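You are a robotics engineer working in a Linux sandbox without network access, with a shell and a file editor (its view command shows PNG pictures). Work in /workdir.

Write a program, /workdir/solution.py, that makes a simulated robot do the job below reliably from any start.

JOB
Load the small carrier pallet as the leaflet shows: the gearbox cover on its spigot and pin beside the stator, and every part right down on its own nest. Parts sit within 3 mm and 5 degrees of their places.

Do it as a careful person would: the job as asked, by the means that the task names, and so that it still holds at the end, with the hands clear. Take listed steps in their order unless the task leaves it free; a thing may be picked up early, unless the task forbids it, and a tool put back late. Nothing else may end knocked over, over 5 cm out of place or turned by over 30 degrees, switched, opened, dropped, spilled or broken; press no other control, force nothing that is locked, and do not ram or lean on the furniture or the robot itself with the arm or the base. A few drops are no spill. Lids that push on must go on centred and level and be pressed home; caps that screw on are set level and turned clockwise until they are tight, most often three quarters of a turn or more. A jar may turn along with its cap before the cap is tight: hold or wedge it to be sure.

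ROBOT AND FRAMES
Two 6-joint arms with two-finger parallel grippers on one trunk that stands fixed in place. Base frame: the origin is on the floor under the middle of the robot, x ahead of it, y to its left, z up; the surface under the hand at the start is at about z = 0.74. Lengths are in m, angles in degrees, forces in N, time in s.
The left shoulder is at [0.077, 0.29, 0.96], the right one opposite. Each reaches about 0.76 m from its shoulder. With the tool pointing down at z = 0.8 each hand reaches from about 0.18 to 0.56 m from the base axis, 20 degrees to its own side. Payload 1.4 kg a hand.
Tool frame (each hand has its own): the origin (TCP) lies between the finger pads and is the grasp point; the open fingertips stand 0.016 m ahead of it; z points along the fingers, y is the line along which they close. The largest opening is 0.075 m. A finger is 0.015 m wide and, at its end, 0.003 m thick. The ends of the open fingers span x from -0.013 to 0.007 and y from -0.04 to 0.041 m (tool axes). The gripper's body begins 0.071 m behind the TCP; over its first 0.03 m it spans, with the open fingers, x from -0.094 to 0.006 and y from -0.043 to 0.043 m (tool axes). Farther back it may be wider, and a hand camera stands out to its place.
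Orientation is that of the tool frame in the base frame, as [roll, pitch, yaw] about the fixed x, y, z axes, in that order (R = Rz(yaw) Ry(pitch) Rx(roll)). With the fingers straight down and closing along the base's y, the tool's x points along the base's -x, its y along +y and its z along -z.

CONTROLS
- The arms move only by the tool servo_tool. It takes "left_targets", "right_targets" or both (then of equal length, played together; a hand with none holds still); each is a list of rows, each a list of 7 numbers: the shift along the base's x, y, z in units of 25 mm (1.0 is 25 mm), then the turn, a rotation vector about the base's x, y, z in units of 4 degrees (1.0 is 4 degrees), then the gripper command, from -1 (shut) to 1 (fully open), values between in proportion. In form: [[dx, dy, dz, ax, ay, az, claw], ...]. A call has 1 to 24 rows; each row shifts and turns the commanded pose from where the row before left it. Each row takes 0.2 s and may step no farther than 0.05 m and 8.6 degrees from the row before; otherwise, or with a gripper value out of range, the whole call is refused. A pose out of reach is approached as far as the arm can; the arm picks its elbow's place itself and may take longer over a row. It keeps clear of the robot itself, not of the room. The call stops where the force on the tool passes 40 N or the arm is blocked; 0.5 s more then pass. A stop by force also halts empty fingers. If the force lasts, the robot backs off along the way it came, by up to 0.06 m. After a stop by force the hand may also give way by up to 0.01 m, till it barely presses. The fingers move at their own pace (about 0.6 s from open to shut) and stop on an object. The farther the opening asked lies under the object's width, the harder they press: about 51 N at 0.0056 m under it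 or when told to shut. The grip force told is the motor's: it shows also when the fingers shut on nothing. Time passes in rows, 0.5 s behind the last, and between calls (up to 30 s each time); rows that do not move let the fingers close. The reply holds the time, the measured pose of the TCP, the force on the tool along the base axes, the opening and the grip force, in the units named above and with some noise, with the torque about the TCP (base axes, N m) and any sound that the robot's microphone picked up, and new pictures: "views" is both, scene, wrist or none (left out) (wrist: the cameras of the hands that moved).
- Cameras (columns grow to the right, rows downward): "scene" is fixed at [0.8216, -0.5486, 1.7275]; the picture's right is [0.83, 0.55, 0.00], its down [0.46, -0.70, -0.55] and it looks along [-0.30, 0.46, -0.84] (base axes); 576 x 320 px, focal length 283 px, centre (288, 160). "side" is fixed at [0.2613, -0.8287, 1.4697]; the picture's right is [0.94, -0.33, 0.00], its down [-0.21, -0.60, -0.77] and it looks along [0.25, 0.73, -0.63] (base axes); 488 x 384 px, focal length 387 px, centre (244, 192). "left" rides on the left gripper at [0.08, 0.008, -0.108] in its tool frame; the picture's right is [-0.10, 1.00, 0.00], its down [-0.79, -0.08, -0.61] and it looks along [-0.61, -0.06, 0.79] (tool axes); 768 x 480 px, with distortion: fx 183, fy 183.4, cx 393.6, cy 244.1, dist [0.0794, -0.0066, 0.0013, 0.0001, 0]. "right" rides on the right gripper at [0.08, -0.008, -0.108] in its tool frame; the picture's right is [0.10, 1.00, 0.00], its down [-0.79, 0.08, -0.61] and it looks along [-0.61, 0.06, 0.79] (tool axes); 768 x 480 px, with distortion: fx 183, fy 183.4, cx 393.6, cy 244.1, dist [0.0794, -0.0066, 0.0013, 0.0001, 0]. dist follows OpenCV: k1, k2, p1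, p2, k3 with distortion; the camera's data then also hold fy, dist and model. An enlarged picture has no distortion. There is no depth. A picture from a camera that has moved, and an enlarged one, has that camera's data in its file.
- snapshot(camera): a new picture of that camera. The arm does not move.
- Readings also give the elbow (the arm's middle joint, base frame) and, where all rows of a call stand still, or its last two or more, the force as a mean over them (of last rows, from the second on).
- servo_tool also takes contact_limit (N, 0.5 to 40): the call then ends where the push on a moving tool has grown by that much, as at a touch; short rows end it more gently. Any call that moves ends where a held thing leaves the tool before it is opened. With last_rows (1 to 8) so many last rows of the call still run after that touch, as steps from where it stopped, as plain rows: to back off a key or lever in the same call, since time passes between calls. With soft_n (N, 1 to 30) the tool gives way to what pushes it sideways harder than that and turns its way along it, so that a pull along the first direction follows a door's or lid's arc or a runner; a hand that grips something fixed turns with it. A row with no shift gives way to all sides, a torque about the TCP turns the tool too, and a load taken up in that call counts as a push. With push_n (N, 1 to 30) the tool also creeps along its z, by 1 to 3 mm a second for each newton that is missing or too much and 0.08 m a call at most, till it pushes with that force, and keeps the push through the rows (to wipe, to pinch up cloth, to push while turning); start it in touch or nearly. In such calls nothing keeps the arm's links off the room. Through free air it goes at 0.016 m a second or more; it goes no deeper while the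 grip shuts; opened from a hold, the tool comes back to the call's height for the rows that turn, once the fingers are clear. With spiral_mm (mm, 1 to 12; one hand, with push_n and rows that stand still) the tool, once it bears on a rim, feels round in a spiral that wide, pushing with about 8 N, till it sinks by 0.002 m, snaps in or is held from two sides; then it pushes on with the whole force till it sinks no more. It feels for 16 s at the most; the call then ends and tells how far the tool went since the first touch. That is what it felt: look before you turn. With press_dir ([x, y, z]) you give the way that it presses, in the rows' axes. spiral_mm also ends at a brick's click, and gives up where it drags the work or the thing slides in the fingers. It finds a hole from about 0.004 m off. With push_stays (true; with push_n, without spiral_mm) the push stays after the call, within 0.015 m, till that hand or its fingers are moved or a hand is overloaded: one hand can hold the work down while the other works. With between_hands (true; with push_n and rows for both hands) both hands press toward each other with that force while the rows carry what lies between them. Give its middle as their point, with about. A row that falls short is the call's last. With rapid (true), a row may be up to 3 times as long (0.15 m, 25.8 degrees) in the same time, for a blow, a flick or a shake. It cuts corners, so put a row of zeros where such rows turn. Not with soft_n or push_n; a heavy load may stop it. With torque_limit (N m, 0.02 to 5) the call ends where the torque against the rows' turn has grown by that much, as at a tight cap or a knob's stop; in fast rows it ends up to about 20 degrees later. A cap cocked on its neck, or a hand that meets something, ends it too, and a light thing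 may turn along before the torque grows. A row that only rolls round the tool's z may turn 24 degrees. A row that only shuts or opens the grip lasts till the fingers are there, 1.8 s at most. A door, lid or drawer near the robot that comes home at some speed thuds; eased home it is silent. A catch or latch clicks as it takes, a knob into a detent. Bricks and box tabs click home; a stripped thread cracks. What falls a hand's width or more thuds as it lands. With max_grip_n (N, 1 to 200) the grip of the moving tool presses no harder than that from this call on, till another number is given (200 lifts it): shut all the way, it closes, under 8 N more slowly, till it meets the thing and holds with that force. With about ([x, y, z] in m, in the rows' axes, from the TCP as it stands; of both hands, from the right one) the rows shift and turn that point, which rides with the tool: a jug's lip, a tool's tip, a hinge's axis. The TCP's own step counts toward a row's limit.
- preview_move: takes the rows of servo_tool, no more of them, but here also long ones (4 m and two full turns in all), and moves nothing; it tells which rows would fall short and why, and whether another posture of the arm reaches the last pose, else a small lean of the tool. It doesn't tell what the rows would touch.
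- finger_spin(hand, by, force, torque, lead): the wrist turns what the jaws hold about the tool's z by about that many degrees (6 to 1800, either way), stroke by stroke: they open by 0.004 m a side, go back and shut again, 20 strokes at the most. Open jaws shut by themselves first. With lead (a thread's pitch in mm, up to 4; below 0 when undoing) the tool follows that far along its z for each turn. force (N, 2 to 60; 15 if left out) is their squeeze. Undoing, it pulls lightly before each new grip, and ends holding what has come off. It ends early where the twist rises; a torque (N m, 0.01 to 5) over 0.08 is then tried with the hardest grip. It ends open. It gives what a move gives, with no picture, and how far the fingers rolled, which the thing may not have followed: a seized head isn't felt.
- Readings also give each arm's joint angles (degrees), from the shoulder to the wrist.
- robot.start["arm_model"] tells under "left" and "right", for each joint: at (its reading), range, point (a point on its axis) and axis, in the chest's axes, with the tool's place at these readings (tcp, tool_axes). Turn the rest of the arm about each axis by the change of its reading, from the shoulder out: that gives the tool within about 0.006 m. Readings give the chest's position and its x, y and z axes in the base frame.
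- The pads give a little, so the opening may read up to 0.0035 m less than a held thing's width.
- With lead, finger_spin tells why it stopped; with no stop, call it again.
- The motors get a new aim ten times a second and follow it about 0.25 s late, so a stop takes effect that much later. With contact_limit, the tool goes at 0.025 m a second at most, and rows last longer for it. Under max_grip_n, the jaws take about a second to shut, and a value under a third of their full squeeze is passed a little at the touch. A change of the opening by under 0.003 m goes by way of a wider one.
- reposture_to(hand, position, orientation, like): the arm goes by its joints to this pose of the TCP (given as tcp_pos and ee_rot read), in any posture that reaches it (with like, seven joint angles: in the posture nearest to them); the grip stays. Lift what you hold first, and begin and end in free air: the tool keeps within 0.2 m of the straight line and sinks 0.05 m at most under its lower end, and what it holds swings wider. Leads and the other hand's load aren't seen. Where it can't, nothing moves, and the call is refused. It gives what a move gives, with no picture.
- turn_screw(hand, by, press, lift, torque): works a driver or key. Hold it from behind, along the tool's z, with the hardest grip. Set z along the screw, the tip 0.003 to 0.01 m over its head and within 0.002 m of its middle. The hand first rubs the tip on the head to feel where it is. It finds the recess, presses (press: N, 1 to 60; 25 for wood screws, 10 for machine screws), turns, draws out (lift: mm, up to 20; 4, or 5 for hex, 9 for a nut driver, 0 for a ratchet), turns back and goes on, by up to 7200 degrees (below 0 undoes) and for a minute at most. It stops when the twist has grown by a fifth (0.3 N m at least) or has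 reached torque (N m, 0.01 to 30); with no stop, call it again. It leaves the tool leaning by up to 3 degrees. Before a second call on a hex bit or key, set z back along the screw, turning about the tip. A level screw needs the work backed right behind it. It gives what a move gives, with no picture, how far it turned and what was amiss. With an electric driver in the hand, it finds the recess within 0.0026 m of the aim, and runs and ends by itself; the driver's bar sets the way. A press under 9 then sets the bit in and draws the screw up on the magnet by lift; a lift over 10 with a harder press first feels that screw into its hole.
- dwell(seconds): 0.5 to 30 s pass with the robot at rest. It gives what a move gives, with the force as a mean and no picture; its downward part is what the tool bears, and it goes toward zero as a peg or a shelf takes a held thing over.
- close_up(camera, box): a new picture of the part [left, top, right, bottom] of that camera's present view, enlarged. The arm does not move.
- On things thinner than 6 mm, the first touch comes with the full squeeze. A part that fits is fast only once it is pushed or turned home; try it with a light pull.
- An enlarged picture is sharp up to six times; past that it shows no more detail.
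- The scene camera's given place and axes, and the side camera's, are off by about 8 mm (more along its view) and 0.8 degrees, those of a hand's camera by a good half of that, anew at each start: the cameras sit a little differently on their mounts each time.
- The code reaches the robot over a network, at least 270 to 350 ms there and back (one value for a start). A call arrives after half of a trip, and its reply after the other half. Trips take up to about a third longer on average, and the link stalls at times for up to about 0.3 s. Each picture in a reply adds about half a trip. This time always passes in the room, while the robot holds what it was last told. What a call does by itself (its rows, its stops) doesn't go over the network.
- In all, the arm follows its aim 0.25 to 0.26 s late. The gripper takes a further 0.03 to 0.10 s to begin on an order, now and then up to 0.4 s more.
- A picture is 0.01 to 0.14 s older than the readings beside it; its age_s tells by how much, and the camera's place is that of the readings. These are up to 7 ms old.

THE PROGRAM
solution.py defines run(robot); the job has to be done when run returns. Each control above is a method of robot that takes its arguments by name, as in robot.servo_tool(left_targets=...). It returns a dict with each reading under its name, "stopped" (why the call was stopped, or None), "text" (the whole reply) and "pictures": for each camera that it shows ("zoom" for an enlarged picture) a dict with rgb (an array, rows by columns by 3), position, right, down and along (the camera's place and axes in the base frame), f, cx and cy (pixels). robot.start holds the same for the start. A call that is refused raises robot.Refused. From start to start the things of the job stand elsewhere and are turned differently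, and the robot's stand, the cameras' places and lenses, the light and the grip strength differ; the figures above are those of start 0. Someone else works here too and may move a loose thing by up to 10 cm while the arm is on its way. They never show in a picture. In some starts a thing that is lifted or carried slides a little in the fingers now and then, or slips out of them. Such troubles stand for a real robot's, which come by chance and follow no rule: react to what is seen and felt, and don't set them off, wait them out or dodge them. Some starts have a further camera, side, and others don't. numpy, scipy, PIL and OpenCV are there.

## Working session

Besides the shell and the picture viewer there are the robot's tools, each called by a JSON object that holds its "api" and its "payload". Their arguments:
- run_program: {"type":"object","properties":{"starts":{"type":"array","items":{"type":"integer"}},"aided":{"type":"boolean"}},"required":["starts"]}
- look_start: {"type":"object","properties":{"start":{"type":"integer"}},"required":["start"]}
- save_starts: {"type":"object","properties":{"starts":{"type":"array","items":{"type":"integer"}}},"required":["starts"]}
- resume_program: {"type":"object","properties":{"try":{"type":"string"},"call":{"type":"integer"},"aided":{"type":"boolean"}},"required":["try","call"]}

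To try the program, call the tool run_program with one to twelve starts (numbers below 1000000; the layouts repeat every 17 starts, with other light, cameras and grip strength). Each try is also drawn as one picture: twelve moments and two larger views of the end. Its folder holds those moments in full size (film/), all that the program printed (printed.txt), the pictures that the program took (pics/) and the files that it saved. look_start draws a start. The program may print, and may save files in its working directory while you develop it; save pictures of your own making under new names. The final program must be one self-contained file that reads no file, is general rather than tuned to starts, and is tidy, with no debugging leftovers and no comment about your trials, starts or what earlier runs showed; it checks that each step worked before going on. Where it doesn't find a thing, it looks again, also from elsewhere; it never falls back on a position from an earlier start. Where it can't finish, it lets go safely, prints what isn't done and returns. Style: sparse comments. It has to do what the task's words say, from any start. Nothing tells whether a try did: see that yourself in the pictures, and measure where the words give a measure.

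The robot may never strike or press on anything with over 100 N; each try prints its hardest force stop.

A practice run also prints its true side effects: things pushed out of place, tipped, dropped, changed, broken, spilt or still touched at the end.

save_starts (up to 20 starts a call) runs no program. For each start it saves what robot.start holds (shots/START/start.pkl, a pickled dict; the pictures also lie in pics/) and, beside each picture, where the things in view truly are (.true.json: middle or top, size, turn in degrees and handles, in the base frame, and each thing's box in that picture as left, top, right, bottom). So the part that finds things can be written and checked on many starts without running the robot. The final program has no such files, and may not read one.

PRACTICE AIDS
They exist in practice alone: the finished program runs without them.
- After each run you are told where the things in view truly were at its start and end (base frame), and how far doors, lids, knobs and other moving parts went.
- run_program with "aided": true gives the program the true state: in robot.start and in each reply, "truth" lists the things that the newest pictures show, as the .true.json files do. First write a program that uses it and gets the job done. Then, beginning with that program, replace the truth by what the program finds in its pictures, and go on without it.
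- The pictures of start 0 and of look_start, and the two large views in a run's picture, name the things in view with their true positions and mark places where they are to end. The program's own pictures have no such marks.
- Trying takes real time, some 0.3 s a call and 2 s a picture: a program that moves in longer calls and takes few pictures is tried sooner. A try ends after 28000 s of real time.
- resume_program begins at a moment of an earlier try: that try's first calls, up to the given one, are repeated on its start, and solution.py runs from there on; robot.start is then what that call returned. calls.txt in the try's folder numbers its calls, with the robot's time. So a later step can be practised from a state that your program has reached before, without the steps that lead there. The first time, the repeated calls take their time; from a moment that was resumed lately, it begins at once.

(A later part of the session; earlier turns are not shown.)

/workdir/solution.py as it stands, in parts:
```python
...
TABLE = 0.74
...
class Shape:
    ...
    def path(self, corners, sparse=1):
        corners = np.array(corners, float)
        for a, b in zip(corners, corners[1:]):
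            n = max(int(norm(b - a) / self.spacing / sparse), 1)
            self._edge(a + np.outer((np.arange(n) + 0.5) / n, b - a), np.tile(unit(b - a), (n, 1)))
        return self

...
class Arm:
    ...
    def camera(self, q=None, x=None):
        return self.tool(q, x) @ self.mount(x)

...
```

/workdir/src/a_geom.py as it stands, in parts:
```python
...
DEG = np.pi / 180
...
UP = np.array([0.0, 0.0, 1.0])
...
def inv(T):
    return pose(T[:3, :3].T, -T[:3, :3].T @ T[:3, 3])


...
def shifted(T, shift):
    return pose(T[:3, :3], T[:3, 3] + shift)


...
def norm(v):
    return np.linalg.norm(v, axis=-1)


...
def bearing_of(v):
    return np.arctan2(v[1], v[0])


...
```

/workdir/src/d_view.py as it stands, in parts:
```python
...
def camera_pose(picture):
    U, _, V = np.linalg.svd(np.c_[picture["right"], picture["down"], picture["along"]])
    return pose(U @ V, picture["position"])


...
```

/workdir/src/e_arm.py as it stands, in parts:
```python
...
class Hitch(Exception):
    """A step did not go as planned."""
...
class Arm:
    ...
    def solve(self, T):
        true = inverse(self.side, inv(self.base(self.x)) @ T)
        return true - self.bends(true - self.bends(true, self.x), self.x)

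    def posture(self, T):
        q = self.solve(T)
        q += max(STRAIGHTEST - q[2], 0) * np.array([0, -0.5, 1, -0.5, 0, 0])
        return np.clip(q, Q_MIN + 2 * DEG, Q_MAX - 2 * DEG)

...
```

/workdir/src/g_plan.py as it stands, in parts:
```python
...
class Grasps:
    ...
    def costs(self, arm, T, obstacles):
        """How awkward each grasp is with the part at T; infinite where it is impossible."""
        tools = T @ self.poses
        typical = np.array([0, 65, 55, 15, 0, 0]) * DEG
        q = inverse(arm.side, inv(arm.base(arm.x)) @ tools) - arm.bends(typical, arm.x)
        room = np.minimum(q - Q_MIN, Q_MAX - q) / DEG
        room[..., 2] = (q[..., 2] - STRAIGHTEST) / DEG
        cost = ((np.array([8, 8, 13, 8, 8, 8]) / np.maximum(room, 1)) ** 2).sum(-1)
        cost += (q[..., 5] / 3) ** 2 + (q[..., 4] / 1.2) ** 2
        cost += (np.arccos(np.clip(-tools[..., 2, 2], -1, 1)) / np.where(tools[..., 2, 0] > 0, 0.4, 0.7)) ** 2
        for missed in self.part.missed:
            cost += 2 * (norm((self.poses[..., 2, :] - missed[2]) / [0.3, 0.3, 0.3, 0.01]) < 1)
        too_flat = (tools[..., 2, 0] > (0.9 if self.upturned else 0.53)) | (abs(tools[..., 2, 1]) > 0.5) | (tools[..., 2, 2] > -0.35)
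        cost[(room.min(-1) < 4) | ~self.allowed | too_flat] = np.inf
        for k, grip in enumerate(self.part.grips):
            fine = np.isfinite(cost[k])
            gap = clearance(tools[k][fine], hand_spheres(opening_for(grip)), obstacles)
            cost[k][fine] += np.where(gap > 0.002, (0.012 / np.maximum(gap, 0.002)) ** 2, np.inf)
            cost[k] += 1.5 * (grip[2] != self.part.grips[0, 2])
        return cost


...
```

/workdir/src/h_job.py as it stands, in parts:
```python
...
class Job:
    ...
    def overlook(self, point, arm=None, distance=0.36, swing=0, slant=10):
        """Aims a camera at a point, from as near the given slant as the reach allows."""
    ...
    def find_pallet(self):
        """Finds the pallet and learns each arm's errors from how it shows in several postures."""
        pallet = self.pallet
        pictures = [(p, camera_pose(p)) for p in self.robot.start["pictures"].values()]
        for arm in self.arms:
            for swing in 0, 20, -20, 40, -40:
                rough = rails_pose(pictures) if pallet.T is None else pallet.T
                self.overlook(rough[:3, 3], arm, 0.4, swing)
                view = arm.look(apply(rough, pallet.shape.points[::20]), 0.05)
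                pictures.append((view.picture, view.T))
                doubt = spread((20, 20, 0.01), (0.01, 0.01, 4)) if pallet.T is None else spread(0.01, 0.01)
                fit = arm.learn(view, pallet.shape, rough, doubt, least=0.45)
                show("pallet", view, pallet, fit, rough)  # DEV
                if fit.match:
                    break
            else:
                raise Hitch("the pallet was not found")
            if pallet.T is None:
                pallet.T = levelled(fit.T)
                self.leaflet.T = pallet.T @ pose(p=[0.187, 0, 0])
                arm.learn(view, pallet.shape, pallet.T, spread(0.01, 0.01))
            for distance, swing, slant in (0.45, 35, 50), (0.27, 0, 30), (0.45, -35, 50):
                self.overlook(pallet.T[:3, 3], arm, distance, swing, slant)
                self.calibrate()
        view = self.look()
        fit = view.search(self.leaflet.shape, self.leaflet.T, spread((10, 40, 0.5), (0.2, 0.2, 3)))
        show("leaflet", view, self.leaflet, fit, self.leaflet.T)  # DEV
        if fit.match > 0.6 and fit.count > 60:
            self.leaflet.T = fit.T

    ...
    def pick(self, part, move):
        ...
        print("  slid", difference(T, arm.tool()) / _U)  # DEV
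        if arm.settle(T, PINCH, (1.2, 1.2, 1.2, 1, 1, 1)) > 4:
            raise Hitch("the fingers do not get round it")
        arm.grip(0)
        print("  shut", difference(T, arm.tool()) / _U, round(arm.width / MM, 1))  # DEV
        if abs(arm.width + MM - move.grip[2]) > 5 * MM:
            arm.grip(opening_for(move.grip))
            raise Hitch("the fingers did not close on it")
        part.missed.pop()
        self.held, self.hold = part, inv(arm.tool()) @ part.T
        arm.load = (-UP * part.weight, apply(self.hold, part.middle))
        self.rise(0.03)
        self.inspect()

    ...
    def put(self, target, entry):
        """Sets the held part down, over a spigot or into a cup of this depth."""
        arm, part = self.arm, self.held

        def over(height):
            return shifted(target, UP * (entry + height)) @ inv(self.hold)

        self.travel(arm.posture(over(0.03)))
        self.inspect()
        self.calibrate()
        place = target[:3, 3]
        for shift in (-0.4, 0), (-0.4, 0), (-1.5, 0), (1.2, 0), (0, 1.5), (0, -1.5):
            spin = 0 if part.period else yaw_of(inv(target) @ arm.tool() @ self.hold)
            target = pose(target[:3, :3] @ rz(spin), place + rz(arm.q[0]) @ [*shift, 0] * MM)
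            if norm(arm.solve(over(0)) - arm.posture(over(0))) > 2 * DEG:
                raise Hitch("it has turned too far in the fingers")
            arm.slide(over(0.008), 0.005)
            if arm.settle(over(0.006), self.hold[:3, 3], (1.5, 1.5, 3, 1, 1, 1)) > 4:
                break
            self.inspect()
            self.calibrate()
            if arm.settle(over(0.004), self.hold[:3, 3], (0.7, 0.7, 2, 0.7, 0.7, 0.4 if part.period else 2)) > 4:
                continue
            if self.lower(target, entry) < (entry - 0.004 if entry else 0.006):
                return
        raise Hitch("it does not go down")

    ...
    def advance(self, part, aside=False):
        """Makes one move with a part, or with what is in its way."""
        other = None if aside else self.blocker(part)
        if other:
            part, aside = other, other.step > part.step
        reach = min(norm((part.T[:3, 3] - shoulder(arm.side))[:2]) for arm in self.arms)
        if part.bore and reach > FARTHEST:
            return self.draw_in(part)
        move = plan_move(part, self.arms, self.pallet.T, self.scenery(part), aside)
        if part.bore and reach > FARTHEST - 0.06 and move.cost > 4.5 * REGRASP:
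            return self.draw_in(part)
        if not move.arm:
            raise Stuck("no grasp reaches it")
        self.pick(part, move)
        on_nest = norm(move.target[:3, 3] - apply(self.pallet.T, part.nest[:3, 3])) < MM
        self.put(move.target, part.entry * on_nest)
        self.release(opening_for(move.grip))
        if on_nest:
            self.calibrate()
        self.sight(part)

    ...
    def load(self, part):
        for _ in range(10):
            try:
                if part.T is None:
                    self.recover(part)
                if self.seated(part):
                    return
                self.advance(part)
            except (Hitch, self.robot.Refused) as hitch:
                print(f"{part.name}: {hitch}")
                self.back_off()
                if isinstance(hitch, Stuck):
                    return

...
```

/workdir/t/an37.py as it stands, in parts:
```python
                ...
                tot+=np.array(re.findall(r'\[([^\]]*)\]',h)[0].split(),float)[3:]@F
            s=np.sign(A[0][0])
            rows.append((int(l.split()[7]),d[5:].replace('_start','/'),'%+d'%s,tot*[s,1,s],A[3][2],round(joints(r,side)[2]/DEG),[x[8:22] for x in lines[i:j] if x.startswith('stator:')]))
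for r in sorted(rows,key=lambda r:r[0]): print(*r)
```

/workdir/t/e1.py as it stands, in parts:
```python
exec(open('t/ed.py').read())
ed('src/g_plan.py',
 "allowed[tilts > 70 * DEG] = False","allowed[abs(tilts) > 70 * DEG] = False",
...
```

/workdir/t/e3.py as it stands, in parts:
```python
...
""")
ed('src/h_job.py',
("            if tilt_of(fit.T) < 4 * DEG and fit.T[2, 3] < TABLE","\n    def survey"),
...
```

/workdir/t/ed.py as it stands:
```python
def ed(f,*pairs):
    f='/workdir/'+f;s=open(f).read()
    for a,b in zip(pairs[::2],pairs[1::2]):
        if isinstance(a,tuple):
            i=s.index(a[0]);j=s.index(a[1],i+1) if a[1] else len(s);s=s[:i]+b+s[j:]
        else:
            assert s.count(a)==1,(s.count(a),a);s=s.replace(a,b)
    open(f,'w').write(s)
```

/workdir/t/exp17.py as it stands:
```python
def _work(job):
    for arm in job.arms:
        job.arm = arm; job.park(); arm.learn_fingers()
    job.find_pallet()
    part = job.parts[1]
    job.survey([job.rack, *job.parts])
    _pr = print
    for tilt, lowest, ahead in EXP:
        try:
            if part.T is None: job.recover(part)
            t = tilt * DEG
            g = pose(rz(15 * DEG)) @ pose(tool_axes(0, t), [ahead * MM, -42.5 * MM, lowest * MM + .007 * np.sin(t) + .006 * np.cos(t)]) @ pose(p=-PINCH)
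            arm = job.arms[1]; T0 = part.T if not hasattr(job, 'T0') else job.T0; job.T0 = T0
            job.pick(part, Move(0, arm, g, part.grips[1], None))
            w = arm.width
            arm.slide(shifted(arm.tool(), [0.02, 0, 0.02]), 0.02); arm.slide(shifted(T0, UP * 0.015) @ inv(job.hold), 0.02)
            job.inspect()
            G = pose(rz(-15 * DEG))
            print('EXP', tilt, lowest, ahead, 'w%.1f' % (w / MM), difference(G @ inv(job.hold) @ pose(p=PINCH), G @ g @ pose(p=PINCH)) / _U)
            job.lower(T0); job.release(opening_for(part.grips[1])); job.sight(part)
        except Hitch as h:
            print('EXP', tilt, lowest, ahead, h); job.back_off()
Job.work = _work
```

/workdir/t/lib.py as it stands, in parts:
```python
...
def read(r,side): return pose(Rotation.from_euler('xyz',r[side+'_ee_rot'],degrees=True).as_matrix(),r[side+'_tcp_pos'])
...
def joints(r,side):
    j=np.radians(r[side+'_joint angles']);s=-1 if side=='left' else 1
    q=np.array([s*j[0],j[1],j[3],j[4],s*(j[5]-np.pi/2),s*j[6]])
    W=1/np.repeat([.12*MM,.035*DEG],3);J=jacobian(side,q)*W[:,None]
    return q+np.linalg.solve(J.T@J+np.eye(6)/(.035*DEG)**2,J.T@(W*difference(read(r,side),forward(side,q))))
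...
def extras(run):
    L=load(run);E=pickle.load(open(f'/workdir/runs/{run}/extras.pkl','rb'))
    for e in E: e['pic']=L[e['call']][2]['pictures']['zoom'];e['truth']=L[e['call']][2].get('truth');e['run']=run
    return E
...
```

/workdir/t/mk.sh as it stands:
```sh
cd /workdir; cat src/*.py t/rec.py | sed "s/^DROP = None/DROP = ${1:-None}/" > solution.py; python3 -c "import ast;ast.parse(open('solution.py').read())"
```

View /workdir/t/a.png

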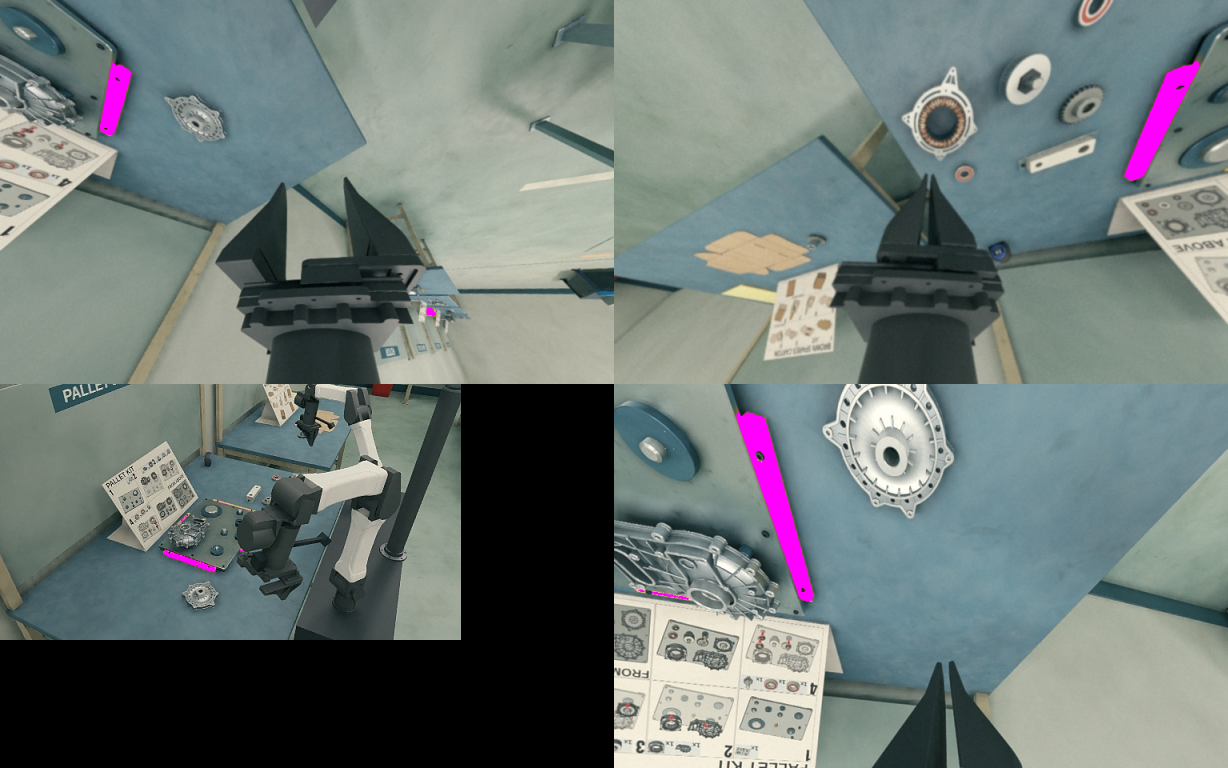

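```bash
cd /workdir && python3 - <<'EOF'
import sys; sys.path.insert(0,'t')
from ed import ed
ed('src/h_job.py',
'''                pictures.append((view.picture, view.T))
''','',
'''                if fit.match:
                    break
''','''                if fit.match:
                    break
                self.overlook(np.array([0.5, 0, TABLE]), arm, 0.45, swing)
                pictures = [(self.robot.snapshot(camera=arm.side)["pictures"][arm.side], arm.camera())]
''')
EOF
sh t/mk.sh; (echo "EXP=[(50,28,4.5),(50,28,1),(50,24,7),(50,24,3),(50,21,6),(50,28,-2),(55,30,4.5),(55,25,4)]*2"; cat t/exp17.py) >> solution.py
```

```text
(no output)
```

{"api": "resume_program", "payload": {"try": "034_start13", "call": 389, "aided": true}}

```text
start 13: the program ran to its end; ended at 1640 s after 397 calls; force stops 0; side effects: none; picture: runs/036_start13/film.png
truly, at the start (base frame, m): small gearbox cover middle [0.774, 0.434, 0.763], turned 35.0 degrees; small wound stator middle [0.787, -0.33, 0.762], turned -144.0 degrees; small end shield middle [0.499, 0.376, 0.756], turned -52.0 degrees; small drive gear middle [0.5, -0.262, 0.753], turned 154.0 degrees; pinion shaft middle [0.39, -0.056, 0.77], turned 153.0 degrees; finished rotor middle [0.402, -0.36, 0.782], turned -21.0 degrees; wide sealed bearing middle [0.54, -0.488, 0.747], turned 148.0 degrees; narrow sealed bearing middle [0.374, -0.266, 0.745], turned -46.0 degrees; small carrier pallet middle [0.62, 0.05, 0.766], turned -90.0 degrees
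truly, at the end (base frame, m): small gearbox cover middle [0.69, 0.133, 0.801], turned -90.0 degrees; small wound stator middle [0.4, -0.49, 0.762], turned -177.0 degrees; small end shield middle [0.499, 0.376, 0.756], turned -52.0 degrees; small drive gear middle [0.5, -0.262, 0.753], turned 154.0 degrees; pinion shaft middle [0.39, -0.056, 0.77], turned 153.0 degrees; finished rotor middle [0.402, -0.36, 0.782], turned -21.0 degrees; wide sealed bearing middle [0.54, -0.488, 0.747], turned 148.0 degrees; narrow sealed bearing middle [0.374, -0.266, 0.745], turned -46.0 degrees
 on its nest: stator, gear, rotor, shield, wide bearing, narrow bearing, pinion
```

```bash
cd /workdir && head -3 runs/036_start13/out.txt; grep -e EXP -e shut runs/036_start13/out.txt | paste - - | awk -F'\t' '{print $2, $1}' | sort
```

```text
  #10 pallet m0.00 n672 [0. 0. 0. 0. 0. 0.]
  #14 pallet m0.65 n1396 [-16.4 8.1 0. -0. -0. -1.1]
  #16 pallet m0.67 n1447 [-0.2 0.4 -0.2 -0.1 0.1 0.1]
EXP 50 21 6 w27.7 [1. 2.5 2.7 1.2 9.1 4.1]   shut [-2.2 -0.1 -1.4 -0. 0.4 0. ] 29.6
EXP 50 21 6 w27.7 [1.3 2.5 3.5 0.5 10.4 5.4]   shut [-2.2 0.6 -1.7 -0.1 0.7 0.1] 29.3
EXP 50 24 3 w27.4 [1.3 2.1 2.6 2.7 7.6 2.2]   shut [-2.1 0.8 -1.8 0.2 0.6 0.2] 28.5
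EXP 50 24 3 w27.4 [1.3 2.2 1.4 2.5 8.3 1.6]   shut [-2.6 0.2 -0.9 -0. 0.9 -0. ] 28.9
EXP 50 24 7 w27.4 [0.6 2.5 2.1 0.6 7.1 6.1]   shut [-1.5 -0.5 -0.7 -0.1 0.4 -0.3] 28.5
EXP 50 24 7 w27.7 [0.4 2.4 1.6 0.1 10.5 6.4]   shut [-1.2 -0.7 -0.1 -0.2 0.2 0.1] 28.9
EXP 50 28 -2 w27.4 [0.5 2.1 1.5 0.4 -0.3 -7. ]   shut [-2.4 0.9 -2.2 0. 0.6 0.2] 27.4
EXP 50 28 -2 w27.4 [1. 2.2 1.2 0.2 -0.6 -6.6]   shut [-3.2 0.9 -1.4 0.2 0.2 0.1] 27.7
EXP 50 28 1 w27.0 [1.1 1.7 2.3 2.9 5.1 1.4]   shut [-2. 0.3 -1.8 0.2 0.6 0.3] 27.4
EXP 50 28 1 w27.0 [2.1 2. 1.3 2.3 4.8 1.9]   shut [-1.6 1.3 -0.9 0.3 0.6 0.2] 27.7
EXP 50 28 4.5 w27.0 [-0.1 2.1 0.5 1.8 5.5 3.1]   shut [-1.3 -0.6 0. -0.2 0.1 -0. ] 27.7
EXP 50 28 4.5 w27.0 [-0.2 2. 1.4 1.6 4.8 3.5]   shut [-1.5 -0.6 -0.9 -0.3 0.3 0.1] 27.4
EXP 55 25 4 w27.4 [1.1 2. 3.5 2.6 10.3 4.4]   shut [-2.7 0.6 -2.3 0.2 0.8 0.5] 28.9
EXP 55 25 4 w27.4 [1.7 2. 3.4 2.1 11.7 5.5]   shut [-3.3 0.6 -1.9 -0. 1. 0.3] 29.3
EXP 55 30 4.5 w25.8 [-0.7 1.5 2.7 2.4 3. 2.9]   shut [-1.7 -1. -0.7 -0.2 0.5 0.1] 27.4
EXP 55 30 4.5 w26.2 [0.1 1.6 2.2 2.5 3.5 4. ]   shut [-1.8 0.2 -0.6 -0.2 0.3 -0.2] 27.4
```

```bash
cd /workdir && python3 - <<'EOF'
s=open('t/an37.py').read()
s=s.replace("            s=np.sign(A[0][0])\n","""            s=np.sign(A[0][0])
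            c=int(H[0].split()[0][1:]);e=[e for e in pickle.load(open(d+'/extras.pkl','rb')) if e['call']==c][0]
            M=inv(read(L[0][2],side))@camera_pose(L[0][2]['pictures'][side]);g=inv(e['prior'])@e['C']@inv(M)
            outer=bearing_of(g[:3,1]*s)/DEG
""").replace("rows.append((int(l.split()[7]),d[5:].replace('_start','/'),'%+d'%s,tot*[s,1,s],A[3][2],round(joints(r,side)[2]/DEG),[x[8:22] for x in lines[i:j] if x.startswith('stator:')]))","rows.append((round(outer),'t'+l.split()[7],'%+d'%s,tot[1:],H[0].split()[2]))")
open('t/an38.py','w').write(s)
EOF
python3 t/an38.py | sed 's/  */ /g;s/\.//g;s/\[\]//' | paste - - - - -
```

```text
-170 t30 -1 [-0 0] w273	-170 t55 +1 [-1 2] w270	-170 t55 +1 [-1 0] w274	-170 t55 +1 [-3 1] w270	-170 t30 -1 [-0 1] w270
-165 t55 -1 [-5 -2] w257	-165 t45 -1 [2 0] w272	-165 t50 -1 [31 2] w269	-165 t55 -1 [-0 -0] w241	-165 t55 -1 [-3 -3] w261
-165 t45 -1 [-3 -1] w272	-165 t25 -1 [-0 -1] w267	-96 t40 -1 [-1 -0] w273	-95 t40 -1 [-0 1] w272	-95 t40 -1 [-1 -0] w273
-95 t50 -1 [0 1] w274	-95 t30 -1 [ 0 -1] w269	-95 t40 -1 [-2 -0] w272	-95 t40 -1 [-0 -1] w273	-95 t40 -1 [-1 -1] w272
-95 t40 -1 [-2 -2] w272	-95 t55 -1 [-0 0] w268	-95 t40 -1 [-0 1] w272	-95 t40 -1 [-0 -0] w272	-95 t30 -1 [-0 -0] w269
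-95 t55 -1 [-1 2] w270	-95 t40 -1 [-0 -1] w272	-95 t40 -1 [-0 0] w272	-95 t50 -1 [-2 -1] w274	-95 t40 -1 [ 0 -2] w274
-85 t50 -1 [-7 -2] w277	-85 t50 +1 [-0 1] w273	-85 t45 -1 [-2 -2] w276	-85 t50 -1 [-0 -0] w274	-85 t50 -1 [-1 -0] w275
-85 t45 -1 [-2 0] w276	-80 t50 -1 [-18 -8] w274	-80 t50 -1 [-8 -3] w275	-80 t50 -1 [-5 -3] w277	-80 t50 -1 [-7 -3] w272
-80 t50 -1 [-6 -4] w270	-80 t50 -1 [-4 -0] w277	-75 t50 -1 [-2 -4] w264	-75 t50 -1 [-6 -3] w269	-75 t50 -1 [-7 -3] w269
-75 t50 -1 [-9 -4] w269	-75 t50 -1 [-6 -4] w270	-75 t50 -1 [-6 -3] w270	-75 t50 -1 [-8 -5] w270	-75 t50 -1 [-5 -4] w270
-75 t50 -1 [-7 -3] w271	-5 t50 -1 [-2 -2] w271	0 t55 -1 [-5 1] w273	4 t55 +1 [-1 1] w269	4 t55 -1 [-3 1] w281
4 t55 +1 [-0 2] w274	5 t55 +1 [-0 1] w273	5 t55 -1 [-3 1] w281	10 t35 +1 [-0 1] w270	15 t35 +1 [-1 -0] w272
25 t0 +1 [0 6] w274	95 t50 +1 [-0 3] w268	95 t55 +1 [-0 -0] w272	95 t45 +1 [-0 2] w271	95 t45 +1 [-1 -0] w273
100 t50 +1 [-2 1] w276	100 t50 +1 [-3 1] w273	100 t45 +1 [-0 3] w271	100 t45 +1 [-0 0] w274	105 t45 +1 [-0 0] w276
110 t55 +1 [-1 1] w269	180 t50 -1 [-0 -0] w276	180 t50 -1 [-1 1] w274	180 t50 +1 [-0 -0] w274	
```

```bash
cd /workdir && python3 - <<'EOF'
import sys; sys.path.insert(0,'t')
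from ed import ed
ed('src/h_job.py',
'''        part.missed.pop()
''','',
'''        self.put(move.target, part.entry * on_nest)
''','''        self.put(move.target, part.entry * on_nest)
        part.missed.pop()
''',
'''            return shifted(target, UP * (entry + height)) @ inv(self.hold)
''','''            T = shifted(target, UP * entry) @ inv(self.hold)
            if norm(arm.solve(T) - arm.posture(T)) > 2 * DEG:
                raise Hitch("it has turned too far in the fingers")
            return shifted(T, UP * height)
''',
'''            if norm(arm.solve(over(0)) - arm.posture(over(0))) > 2 * DEG:
                raise Hitch("it has turned too far in the fingers")
''','',
'''        for _ in range(10):
            try:''','''        for _ in range(14):
            try:''')
ed('src/g_plan.py',
'''            cost += 2 * (norm((self.poses[..., 2, :] - missed[2]) / [0.3, 0.3, 0.3, 0.01]) < 1)
''','''            alike = norm((self.poses - missed) / [0.3, 0.3, 0.3, 0.01]) < 1
            cost += 2 * (alike.all(-1) if self.part.period else alike[..., 2])
''')
EOF
grep -n -B14 -A8 'STOP' runs/034_start13/out.txt | cut -c1-150 | grep -v '  tap' | head -50
```

```text
147-  #194 pallet m0.68 n405 [-0.7 0.3 0.1 0.1 0.1 0.2]
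148-  #196 seek 0.74 stator m0.74 n565 [0.7 -0.3 -1. -0.2 0.2 0. ] truth [742. -337.] 0 -148.0 0
149-plan stator 16.4/5.7 here 3.1 right tilt 50 [-42.5 26. ] [69. -105. 27. 0.] [1. 74. 40. 22. 34. 34.] [18. 67. 51. 9. 3. 4.]
150-  #198 sight stator m0.72 n531 [1.8 -1.3 -1.1 -0. -0.2 -0.4] truth [742. -337.] 0 -148.0 0
156-  #205 sight stator m0.68 n515 [-0.9 1.4 -1. -0.1 -0.1 0.1] truth [742. -337.] 0 -148.0 0
157-  slid [-5.2 -0.2 -11.5 -0.2 1.6 0.1]
160:STOP stopped in row 2 (right hand): the force on the tool passed its limit at 40 N (the readings are from after the stop); the commanded pose is n
163-  shut [0.1 -1.1 -1. -0.2 -0.7 -0. ] 27.7
--
396-  #450 pallet m0.67 n909 [0.1 0. 0.1 0. -0.1 -0. ]
397-  #452 seek 0.60 gear m0.60 n204 [2.2 1. -3.1 0.5 -0.3 -0. ] truth [582. -33.] 22 170.0 0
398-  #453 seek 0.44 gear m0.44 n214 [-0.3 -1.2 1.2 -0.7 0.7 -0.1] truth [582. -33.] 22 170.0 0
399-  #454 seek 0.22 gear m0.22 n148 [-3.8 5.7 2.2 -0.8 -1.1 -0. ] truth [582. -33.] 22 170.0 0
400-  #456 pallet m0.66 n903 [-0.3 0.6 -0. 0. -0.1 0. ]
401-  #458 seek 0.69 gear m0.69 n207 [1.6 2.4 -3.6 0.3 -0.1 0.1] truth [582. -33.] 22 170.0 0
402-plan gear 3.3/2.8 here 1.7 left tilt 35 [0. 30.] [-51. 8. 30. 10.] [-34. 63. 53. 24. 0. 2.] [-27. 48. 80. 12. -2. -1.]
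403-  #463 sight gear m0.71 n190 [1.4 1.4 -1.1 0.1 0. -0. ] truth [582. -33.] 22 170.0 0
406-  #467 sight gear m0.73 n188 [-1.9 -3.4 0.1 -0.2 -0.2 -0. ] truth [582. -33.] 22 170.0 0
408-  #469 sight gear m0.72 n183 [-0.5 0.1 -0.2 -0.2 -0.1 0. ] truth [582. -33.] 22 170.0 0
409-  slid [-2.7 -0.4 -10.5 0.4 0.9 -0.1]
410:STOP stopped in row 2 (left hand): the force on the tool passed its limit at 40 N (the readings are from after the stop); the commanded pose is no
415-  shut [0.9 -1.2 0.6 -0.2 0. 0. ] 29.3
417-  #480 held w29.3 gear m0.71 n146 [-0.3 0.7 -0.5 -0.1 -0.3 -0. ] truth [581. -32.] 45 170.0 1
418-  #482 held w29.3 gear m0.69 n146 [-0.1 0. 0. -0. 0. 0. ] truth [565. 60.] 65 180.0 2
```

```bash
cd /workdir && cat > t/an39.py <<'EOF'
import re,glob,numpy as np,sys
R=[]
for d in sorted(sum([glob.glob('runs/%s_*'%a) for a in sys.argv[1:]],[])):
    try: lines=open(d+'/out.txt').read().split('\n')
    except Exception: continue
    for i,l in enumerate(lines):
        A=[x for x in re.findall(r'\[([^\]]*)\]',l)]
        if l.startswith('plan') and A: q=np.array(A[2].split(),float);nm=l.split()[1]
        if l.startswith('  slid'):
            j=[k for k in range(i+1,len(lines)) if not re.match('      tap|STOP|  adrift|  settle',lines[k])][0]
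            R.append((q[1],q[2],float(A[0].split()[2]),any(x.startswith('STOP') for x in lines[i-1:j]),j-i-1))
R=np.array(R)
for a,b in zip((-20,20,35,45,55,62,68),(20,35,45,55,62,68,90)):
    m=(R[:,0]>=a)&(R[:,0]<b)
    if m.any(): print(a,b,m.sum(),np.percentile(R[m,2],[0,10,50,90,100]).round(1),R[m,3].sum(),R[m,4].mean().round(1))
EOF
python3 t/an39.py 027 030 031 034; grep -h -B1 '^STOP' runs/0{27,30,31,34}_*/out.txt | grep -v -e STOP -e '^--' | cut -c1-9 | sort | uniq -c
```

```text
-20 20 28 [-5.2 -4.8 -3.2 -2.7 -1.2] 1.0 3.4
20 35 81 [-7.5 -5.8 -4.3 -3.  -1.5] 0.0 2.9
35 45 71 [-11.1  -7.8  -6.2  -4.3  -3. ] 1.0 3.7
45 55 57 [-10.7  -8.4  -6.7  -4.5  -3.8] 0.0 3.2
55 62 48 [-10.8  -9.2  -7.6  -5.2  -2.5] 0.0 3.6
62 68 20 [-12.3 -10.3  -8.1  -6.3  -5.8] 1.0 4.5
68 90 49 [-16.8 -13.5 -10.2  -3.9  -2.1] 7.0 5.1
      5       tap
      1    down 4
      1   #199 he
      1   #235 si
      1   #250 si
      1   #263 he
      1   #264 si
      1   #278 si
      1   #279 he
      1   #288 he
      1   #296 si
      1   #310 si
      1   #343 si
      1   #361 si
      1   #421 he
      1   #504 he
      1   #756 he
      2   shut [-
      2   shut [0
      6   slid [-
      1   slid [0
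```

```bash
cd /workdir; sh t/mk.sh "{0:0.3,'cover':0.7,'stator':0.5,'gear':0.6,'shield':0.5,'rotor':0.6,'pinion':0.7}"
```

```text
(no output)
```

{"api": "run_program", "payload": {"starts": [3,8,4,6,7,10,14,16,30,0], "aided": true}}

```text
start 3: the program ran to its end; ended at 1169 s after 584 calls; force stops 1, the hardest at 40 N; side effects: none; picture: runs/037_start3/film.png
truly, at the start (base frame, m): small gearbox cover middle [0.691, 0.372, 0.763], turned -20.0 degrees; small wound stator middle [0.746, -0.344, 0.762], turned -17.0 degrees; small end shield middle [0.484, 0.449, 0.756], turned 78.0 degrees; small drive gear middle [0.451, -0.288, 0.753], turned -41.0 degrees; pinion shaft middle [0.34, -0.387, 0.781], turned 93.0 degrees; finished rotor middle [0.561, -0.176, 0.768], turned -4.0 degrees; wide sealed bearing middle [0.332, -0.175, 0.747], turned 102.0 degrees; narrow sealed bearing middle [0.33, -0.398, 0.745], turned 51.0 degrees; small carrier pallet middle [0.57, 0.05, 0.766], turned -90.0 degrees
truly, at the end (base frame, m): small gearbox cover middle [0.64, 0.133, 0.801], turned -90.0 degrees; small wound stator middle [0.64, -0.055, 0.789], turned -89.0 degrees; small end shield middle [0.484, 0.449, 0.756], turned 78.0 degrees; small drive gear middle [0.518, 0.058, 0.783], turned -3.0 degrees; pinion shaft middle [0.34, -0.387, 0.781], turned 93.0 degrees; finished rotor middle [0.555, -0.07, 0.788], turned -18.0 degrees; wide sealed bearing middle [0.332, -0.175, 0.747], turned 102.0 degrees; narrow sealed bearing middle [0.33, -0.398, 0.745], turned 51.0 degrees
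e up rotor
Not on its nest: rotor, shield, wide bearing, narrow bearing, pinion

start 8: the program ran to its end; ended at 1141 s after 536 calls; force stops 1, the hardest at 40 N; side effects: none; picture: runs/037_start8/film.png
truly, at the start (base frame, m): small gearbox cover middle [0.727, 0.443, 0.763], turned -72.0 degrees; small wound stator middle [0.712, -0.332, 0.762], turned -63.0 degrees; small end shield middle [0.288, 0.389, 0.756], turned 84.0 degrees; small drive gear middle [0.407, -0.23, 0.753], turned -6.0 degrees; pinion shaft middle [0.366, -0.398, 0.77], turned -121.0 degrees; finished rotor middle [0.526, -0.212, 0.782], turned 3.0 degrees; wide sealed bearing middle [0.455, -0.494, 0.747], turned 2.0 degrees; narrow sealed bearing middle [0.387, -0.326, 0.745], turned 29.0 degrees; small carrier pallet middle [0.57, 0.05, 0.766], turned -90.0 degrees
truly, at the end (base frame, m): small gearbox cover middle [0.64, 0.133, 0.801], turned -90.0 degrees; small wound stator middle [0.639, -0.055, 0.789], turned -89.0 degrees; small end shield middle [0.496, 0.168, 0.79], turned -90.0 degrees; small drive gear middle [0.518, 0.058, 0.783], turned 22.0 degrees; pinion shaft middle [0.454, 0.058, 0.794], turned 111.0 degrees; finished rotor middle [0.486, -0.02, 0.806], turned 87.0 degrees; wide sealed bearing middle [0.52, -0.098, 0.777], turned 48.0 degrees; narrow sealed bearing middle [0.456, -0.098, 0.775], turned -24.0 degrees
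.4  1.1  3.  -0.4  0.1 -0.3] truth [639. -55.] 27 -89.0 0
The pallet is loaded.

start 4: the program ran to its end; ended at 659 s after 293 calls; force stops 0; side effects: none; picture: runs/037_start4/film.png
truly, at the start (base frame, m): small gearbox cover middle [0.258, 0.832, 0.763], turned -178.0 degrees; small wound stator middle [0.643, 0.279, 0.762], turned -50.0 degrees; small end shield middle [0.079, 0.647, 0.756], turned -131.0 degrees; small drive gear middle [0.296, 0.135, 0.753], turned 68.0 degrees; pinion shaft middle [0.709, 0.138, 0.77], turned 57.0 degrees; finished rotor middle [0.521, 0.244, 0.782], turned 130.0 degrees; wide sealed bearing middle [0.45, -0.009, 0.747], turned -37.0 degrees; narrow sealed bearing middle [0.409, 0.087, 0.745], turned 115.0 degrees; small carrier pallet middle [0.368, 0.438, 0.766], turned -45.0 degrees; pallet leaflet middle [0.565, 0.631, 0.873], turned -42.0 degrees
truly, at the end (base frame, m): small gearbox cover middle [0.358, 0.547, 0.801], turned -45.0 degrees; small wound stator middle [0.49, 0.414, 0.789], turned -40.0 degrees; small end shield middle [0.079, 0.647, 0.756], turned -131.0 degrees; small drive gear middle [0.325, 0.407, 0.783], turned 111.0 degrees; pinion shaft middle [0.709, 0.138, 0.77], turned 57.0 degrees; finished rotor middle [0.783, 0.32, 0.767], turned -168.0 degrees; wide sealed bearing middle [0.45, -0.009, 0.747], turned -37.0 degrees; narrow sealed bearing middle [0.409, 0.087, 0.745], turned 115.0 degrees; small carrier pallet middle [0.368, 0.438, 0.766], turned -45.0 degrees; pallet leaflet middle [0.565, 0.631, 0.873], turned -42.0 degrees
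e up rotor
Not on its nest: rotor, shield, wide bearing, narrow bearing, pinion

start 6: the program ran to its end; ended at 1092 s after 507 calls; force stops 0; side effects: none; picture: runs/037_start6/film.png
truly, at the start (base frame, m): small gearbox cover middle [0.68, 0.312, 0.763], turned 9.0 degrees; small wound stator middle [0.723, -0.399, 0.762], turned -82.0 degrees; small end shield middle [0.426, 0.239, 0.756], turned 62.0 degrees; small drive gear middle [0.313, -0.269, 0.753], turned 67.0 degrees; pinion shaft middle [0.281, -0.371, 0.77], turned -24.0 degrees; finished rotor middle [0.453, -0.366, 0.766], turned 91.0 degrees; wide sealed bearing middle [0.521, -0.532, 0.747], turned -68.0 degrees; narrow sealed bearing middle [0.413, -0.285, 0.745], turned -148.0 degrees; small carrier pallet middle [0.57, -0.05, 0.766], turned -90.0 degrees
truly, at the end (base frame, m): small gearbox cover middle [0.64, 0.033, 0.801], turned -90.0 degrees; small wound stator middle [0.638, -0.155, 0.789], turned -89.0 degrees; small end shield middle [0.496, 0.068, 0.79], turned -90.0 degrees; small drive gear middle [0.518, -0.042, 0.783], turned 160.0 degrees; pinion shaft middle [0.454, -0.042, 0.794], turned 66.0 degrees; finished rotor middle [0.486, -0.12, 0.806], turned -121.0 degrees; wide sealed bearing middle [0.52, -0.198, 0.777], turned -23.0 degrees; narrow sealed bearing middle [0.456, -0.198, 0.775], turned -137.0 degrees
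-0.1 -0.1  0.1  0.3 -0. ] truth [ 456. -198.] 30 -137.0 0
The pallet is loaded.

start 7: the program ran to its end; ended at 1127 s after 561 calls; force stops 0; side effects: none; picture: runs/037_start7/film.png
truly, at the start (base frame, m): small gearbox cover middle [0.617, 0.323, 0.763], turned -84.0 degrees; small wound stator middle [0.634, -0.513, 0.762], turned 13.0 degrees; small end shield middle [0.398, 0.247, 0.756], turned 145.0 degrees; small drive gear middle [0.458, -0.358, 0.753], turned 77.0 degrees; pinion shaft middle [0.426, -0.273, 0.77], turned -85.0 degrees; finished rotor middle [0.411, -0.515, 0.782], turned 125.0 degrees; wide sealed bearing middle [0.373, -0.186, 0.747], turned -178.0 degrees; narrow sealed bearing middle [0.377, -0.36, 0.745], turned -45.0 degrees; small carrier pallet middle [0.57, -0.05, 0.766], turned -90.0 degrees
truly, at the end (base frame, m): small gearbox cover middle [0.64, 0.033, 0.801], turned -90.0 degrees; small wound stator middle [0.639, -0.155, 0.789], turned -89.0 degrees; small end shield middle [0.496, 0.068, 0.79], turned -90.0 degrees; small drive gear middle [0.518, -0.042, 0.783], turned 114.0 degrees; pinion shaft middle [0.454, -0.042, 0.794], turned -40.0 degrees; finished rotor middle [0.486, -0.12, 0.806], turned 9.0 degrees; wide sealed bearing middle [0.52, -0.198, 0.777], turned 178.0 degrees; narrow sealed bearing middle [0.456, -0.198, 0.775], turned -20.0 degrees
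  0.1 -0.1  0.   0.2 -0. ] truth [ 456. -198.] 30 -20.0 0
The pallet is loaded.

start 10: the program ran to its end; ended at 1173 s after 558 calls; force stops 0; side effects: none; picture: runs/037_start10/film.png
truly, at the start (base frame, m): small gearbox cover middle [0.764, 0.447, 0.763], turned -27.0 degrees; small wound stator middle [0.747, -0.336, 0.762], turned -35.0 degrees; small end shield middle [0.413, 0.392, 0.756], turned 118.0 degrees; small drive gear middle [0.527, -0.141, 0.753], turned 166.0 degrees; pinion shaft middle [0.246, -0.186, 0.77], turned 132.0 degrees; finished rotor middle [0.611, -0.157, 0.782], turned 13.0 degrees; wide sealed bearing middle [0.464, -0.295, 0.747], turned -98.0 degrees; narrow sealed bearing middle [0.39, -0.335, 0.745], turned 33.0 degrees; small carrier pallet middle [0.57, 0.1, 0.766], turned -90.0 degrees
truly, at the end (base frame, m): small gearbox cover middle [0.64, 0.184, 0.801], turned -90.0 degrees; small wound stator middle [0.639, -0.004, 0.789], turned -90.0 degrees; small end shield middle [0.495, 0.218, 0.79], turned -90.0 degrees; small drive gear middle [0.518, 0.108, 0.783], turned 131.0 degrees; pinion shaft middle [0.454, 0.108, 0.794], turned -168.0 degrees; finished rotor middle [0.486, 0.03, 0.806], turned -163.0 degrees; wide sealed bearing middle [0.52, -0.048, 0.777], turned -70.0 degrees; narrow sealed bearing middle [0.456, -0.048, 0.775], turned 72.0 degrees
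8  0.8  0.  -0.3 -0.2  0.2] truth [454. 108.] 24 -168.0 0
The pallet is loaded.

start 14: the program ran to its end; ended at 1084 s after 545 calls; force stops 0; side effects: none; picture: runs/037_start14/film.png
truly, at the start (base frame, m): small gearbox cover middle [0.617, 0.448, 0.763], turned -93.0 degrees; small wound stator middle [0.726, -0.25, 0.762], turned 116.0 degrees; small end shield middle [0.322, 0.384, 0.756], turned 82.0 degrees; small drive gear middle [0.354, -0.192, 0.753], turned 16.0 degrees; pinion shaft middle [0.292, -0.324, 0.77], turned -59.0 degrees; finished rotor middle [0.587, -0.186, 0.782], turned -171.0 degrees; wide sealed bearing middle [0.297, 0.015, 0.747], turned -100.0 degrees; narrow sealed bearing middle [0.377, -0.292, 0.745], turned -2.0 degrees; small carrier pallet middle [0.57, 0.1, 0.766], turned -90.0 degrees
truly, at the end (base frame, m): small gearbox cover middle [0.64, 0.183, 0.801], turned -90.0 degrees; small wound stator middle [0.638, -0.005, 0.789], turned -89.0 degrees; small end shield middle [0.495, 0.218, 0.79], turned -90.0 degrees; small drive gear middle [0.518, 0.108, 0.783], turned 53.0 degrees; pinion shaft middle [0.454, 0.108, 0.794], turned 45.0 degrees; finished rotor middle [0.486, 0.03, 0.806], turned -148.0 degrees; wide sealed bearing middle [0.52, -0.048, 0.777], turned -157.0 degrees; narrow sealed bearing middle [0.456, -0.048, 0.775], turned 15.0 degrees
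1.   1.2 -0.  -0.8  0.2  0.6] truth [454. 108.] 24 45.0 0
The pallet is loaded.

start 16: the program ran to its end; ended at 1042 s after 526 calls; force stops 0; side effects: none; picture: runs/037_start16/film.png
truly, at the start (base frame, m): small gearbox cover middle [0.735, 0.467, 0.763], turned 128.0 degrees; small wound stator middle [0.71, -0.239, 0.762], turned -32.0 degrees; small end shield middle [0.384, 0.41, 0.756], turned -32.0 degrees; small drive gear middle [0.354, -0.118, 0.753], turned 84.0 degrees; pinion shaft middle [0.447, -0.345, 0.77], turned -66.0 degrees; finished rotor middle [0.374, -0.422, 0.782], turned 140.0 degrees; wide sealed bearing middle [0.319, 0.022, 0.747], turned 84.0 degrees; narrow sealed bearing middle [0.46, -0.428, 0.745], turned -78.0 degrees; small carrier pallet middle [0.57, 0.1, 0.766], turned -90.0 degrees
truly, at the end (base frame, m): small gearbox cover middle [0.64, 0.184, 0.801], turned -90.0 degrees; small wound stator middle [0.64, -0.004, 0.789], turned -89.0 degrees; small end shield middle [0.496, 0.218, 0.79], turned -90.0 degrees; small drive gear middle [0.518, 0.108, 0.783], turned 162.0 degrees; pinion shaft middle [0.454, 0.108, 0.794], turned -14.0 degrees; finished rotor middle [0.486, 0.03, 0.806], turned -161.0 degrees; wide sealed bearing middle [0.52, -0.048, 0.777], turned 169.0 degrees; narrow sealed bearing middle [0.456, -0.048, 0.775], turned -28.0 degrees
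.1  1.5  3.8 -0.   0.  -0.1] truth [640.  -4.] 27 -89.0 0
The pallet is loaded.

start 30: the program ran to its end; ended at 1409 s after 653 calls; force stops 0; side effects: none; picture: runs/037_start30/film.png
truly, at the start (base frame, m): small gearbox cover middle [0.775, 0.434, 0.763], turned 35.0 degrees; small wound stator middle [0.787, -0.331, 0.762], turned -144.0 degrees; small end shield middle [0.499, 0.376, 0.756], turned -52.0 degrees; small drive gear middle [0.499, -0.263, 0.753], turned 154.0 degrees; pinion shaft middle [0.39, -0.056, 0.77], turned 153.0 degrees; finished rotor middle [0.402, -0.36, 0.782], turned -21.0 degrees; wide sealed bearing middle [0.54, -0.488, 0.747], turned 148.0 degrees; narrow sealed bearing middle [0.374, -0.266, 0.745], turned -46.0 degrees; small carrier pallet middle [0.62, 0.05, 0.766], turned -90.0 degrees
truly, at the end (base frame, m): small gearbox cover middle [0.69, 0.133, 0.801], turned -90.0 degrees; small wound stator middle [0.689, -0.055, 0.789], turned -90.0 degrees; small end shield middle [0.546, 0.168, 0.79], turned -90.0 degrees; small drive gear middle [0.568, 0.058, 0.783], turned -174.0 degrees; pinion shaft middle [0.39, -0.056, 0.77], turned 153.0 degrees; finished rotor middle [0.536, -0.02, 0.806], turned 23.0 degrees; wide sealed bearing middle [0.57, -0.098, 0.777], turned -167.0 degrees; narrow sealed bearing middle [0.511, -0.129, 0.78], turned 4.0 degrees
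ches it
Stopped: gave up narrow bearing
Not on its nest: narrow bearing, pinion

start 0: the program ran to its end; ended at 1019 s after 463 calls; force stops 0; side effects: none; picture: runs/037_start0/film.png
truly, at the start (base frame, m): small gearbox cover middle [0.705, 0.401, 0.763], turned -121.0 degrees; small wound stator middle [0.763, -0.279, 0.762], turned -50.0 degrees; small end shield middle [0.516, 0.432, 0.756], turned 89.0 degrees; small drive gear middle [0.354, -0.143, 0.753], turned 139.0 degrees; pinion shaft middle [0.469, -0.273, 0.77], turned -132.0 degrees; finished rotor middle [0.376, -0.295, 0.782], turned 0.0 degrees; wide sealed bearing middle [0.392, -0.439, 0.747], turned -6.0 degrees; narrow sealed bearing middle [0.468, -0.395, 0.745], turned -79.0 degrees; small carrier pallet middle [0.57, 0.05, 0.766], turned -90.0 degrees
truly, at the end (base frame, m): small gearbox cover middle [0.64, 0.134, 0.801], turned -90.0 degrees; small wound stator middle [0.638, -0.054, 0.789], turned -90.0 degrees; small end shield middle [0.495, 0.168, 0.79], turned -90.0 degrees; small drive gear middle [0.518, 0.058, 0.783], turned -147.0 degrees; pinion shaft middle [0.454, 0.058, 0.794], turned -87.0 degrees; finished rotor middle [0.486, -0.02, 0.806], turned 30.0 degrees; wide sealed bearing middle [0.52, -0.098, 0.777], turned 40.0 degrees; narrow sealed bearing middle [0.456, -0.098, 0.775], turned -38.0 degrees
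.5 -1.3  0.2  0.5 -0.3 -0.2] truth [454.  58.] 24 -87.0 0
The pallet is loaded.
```

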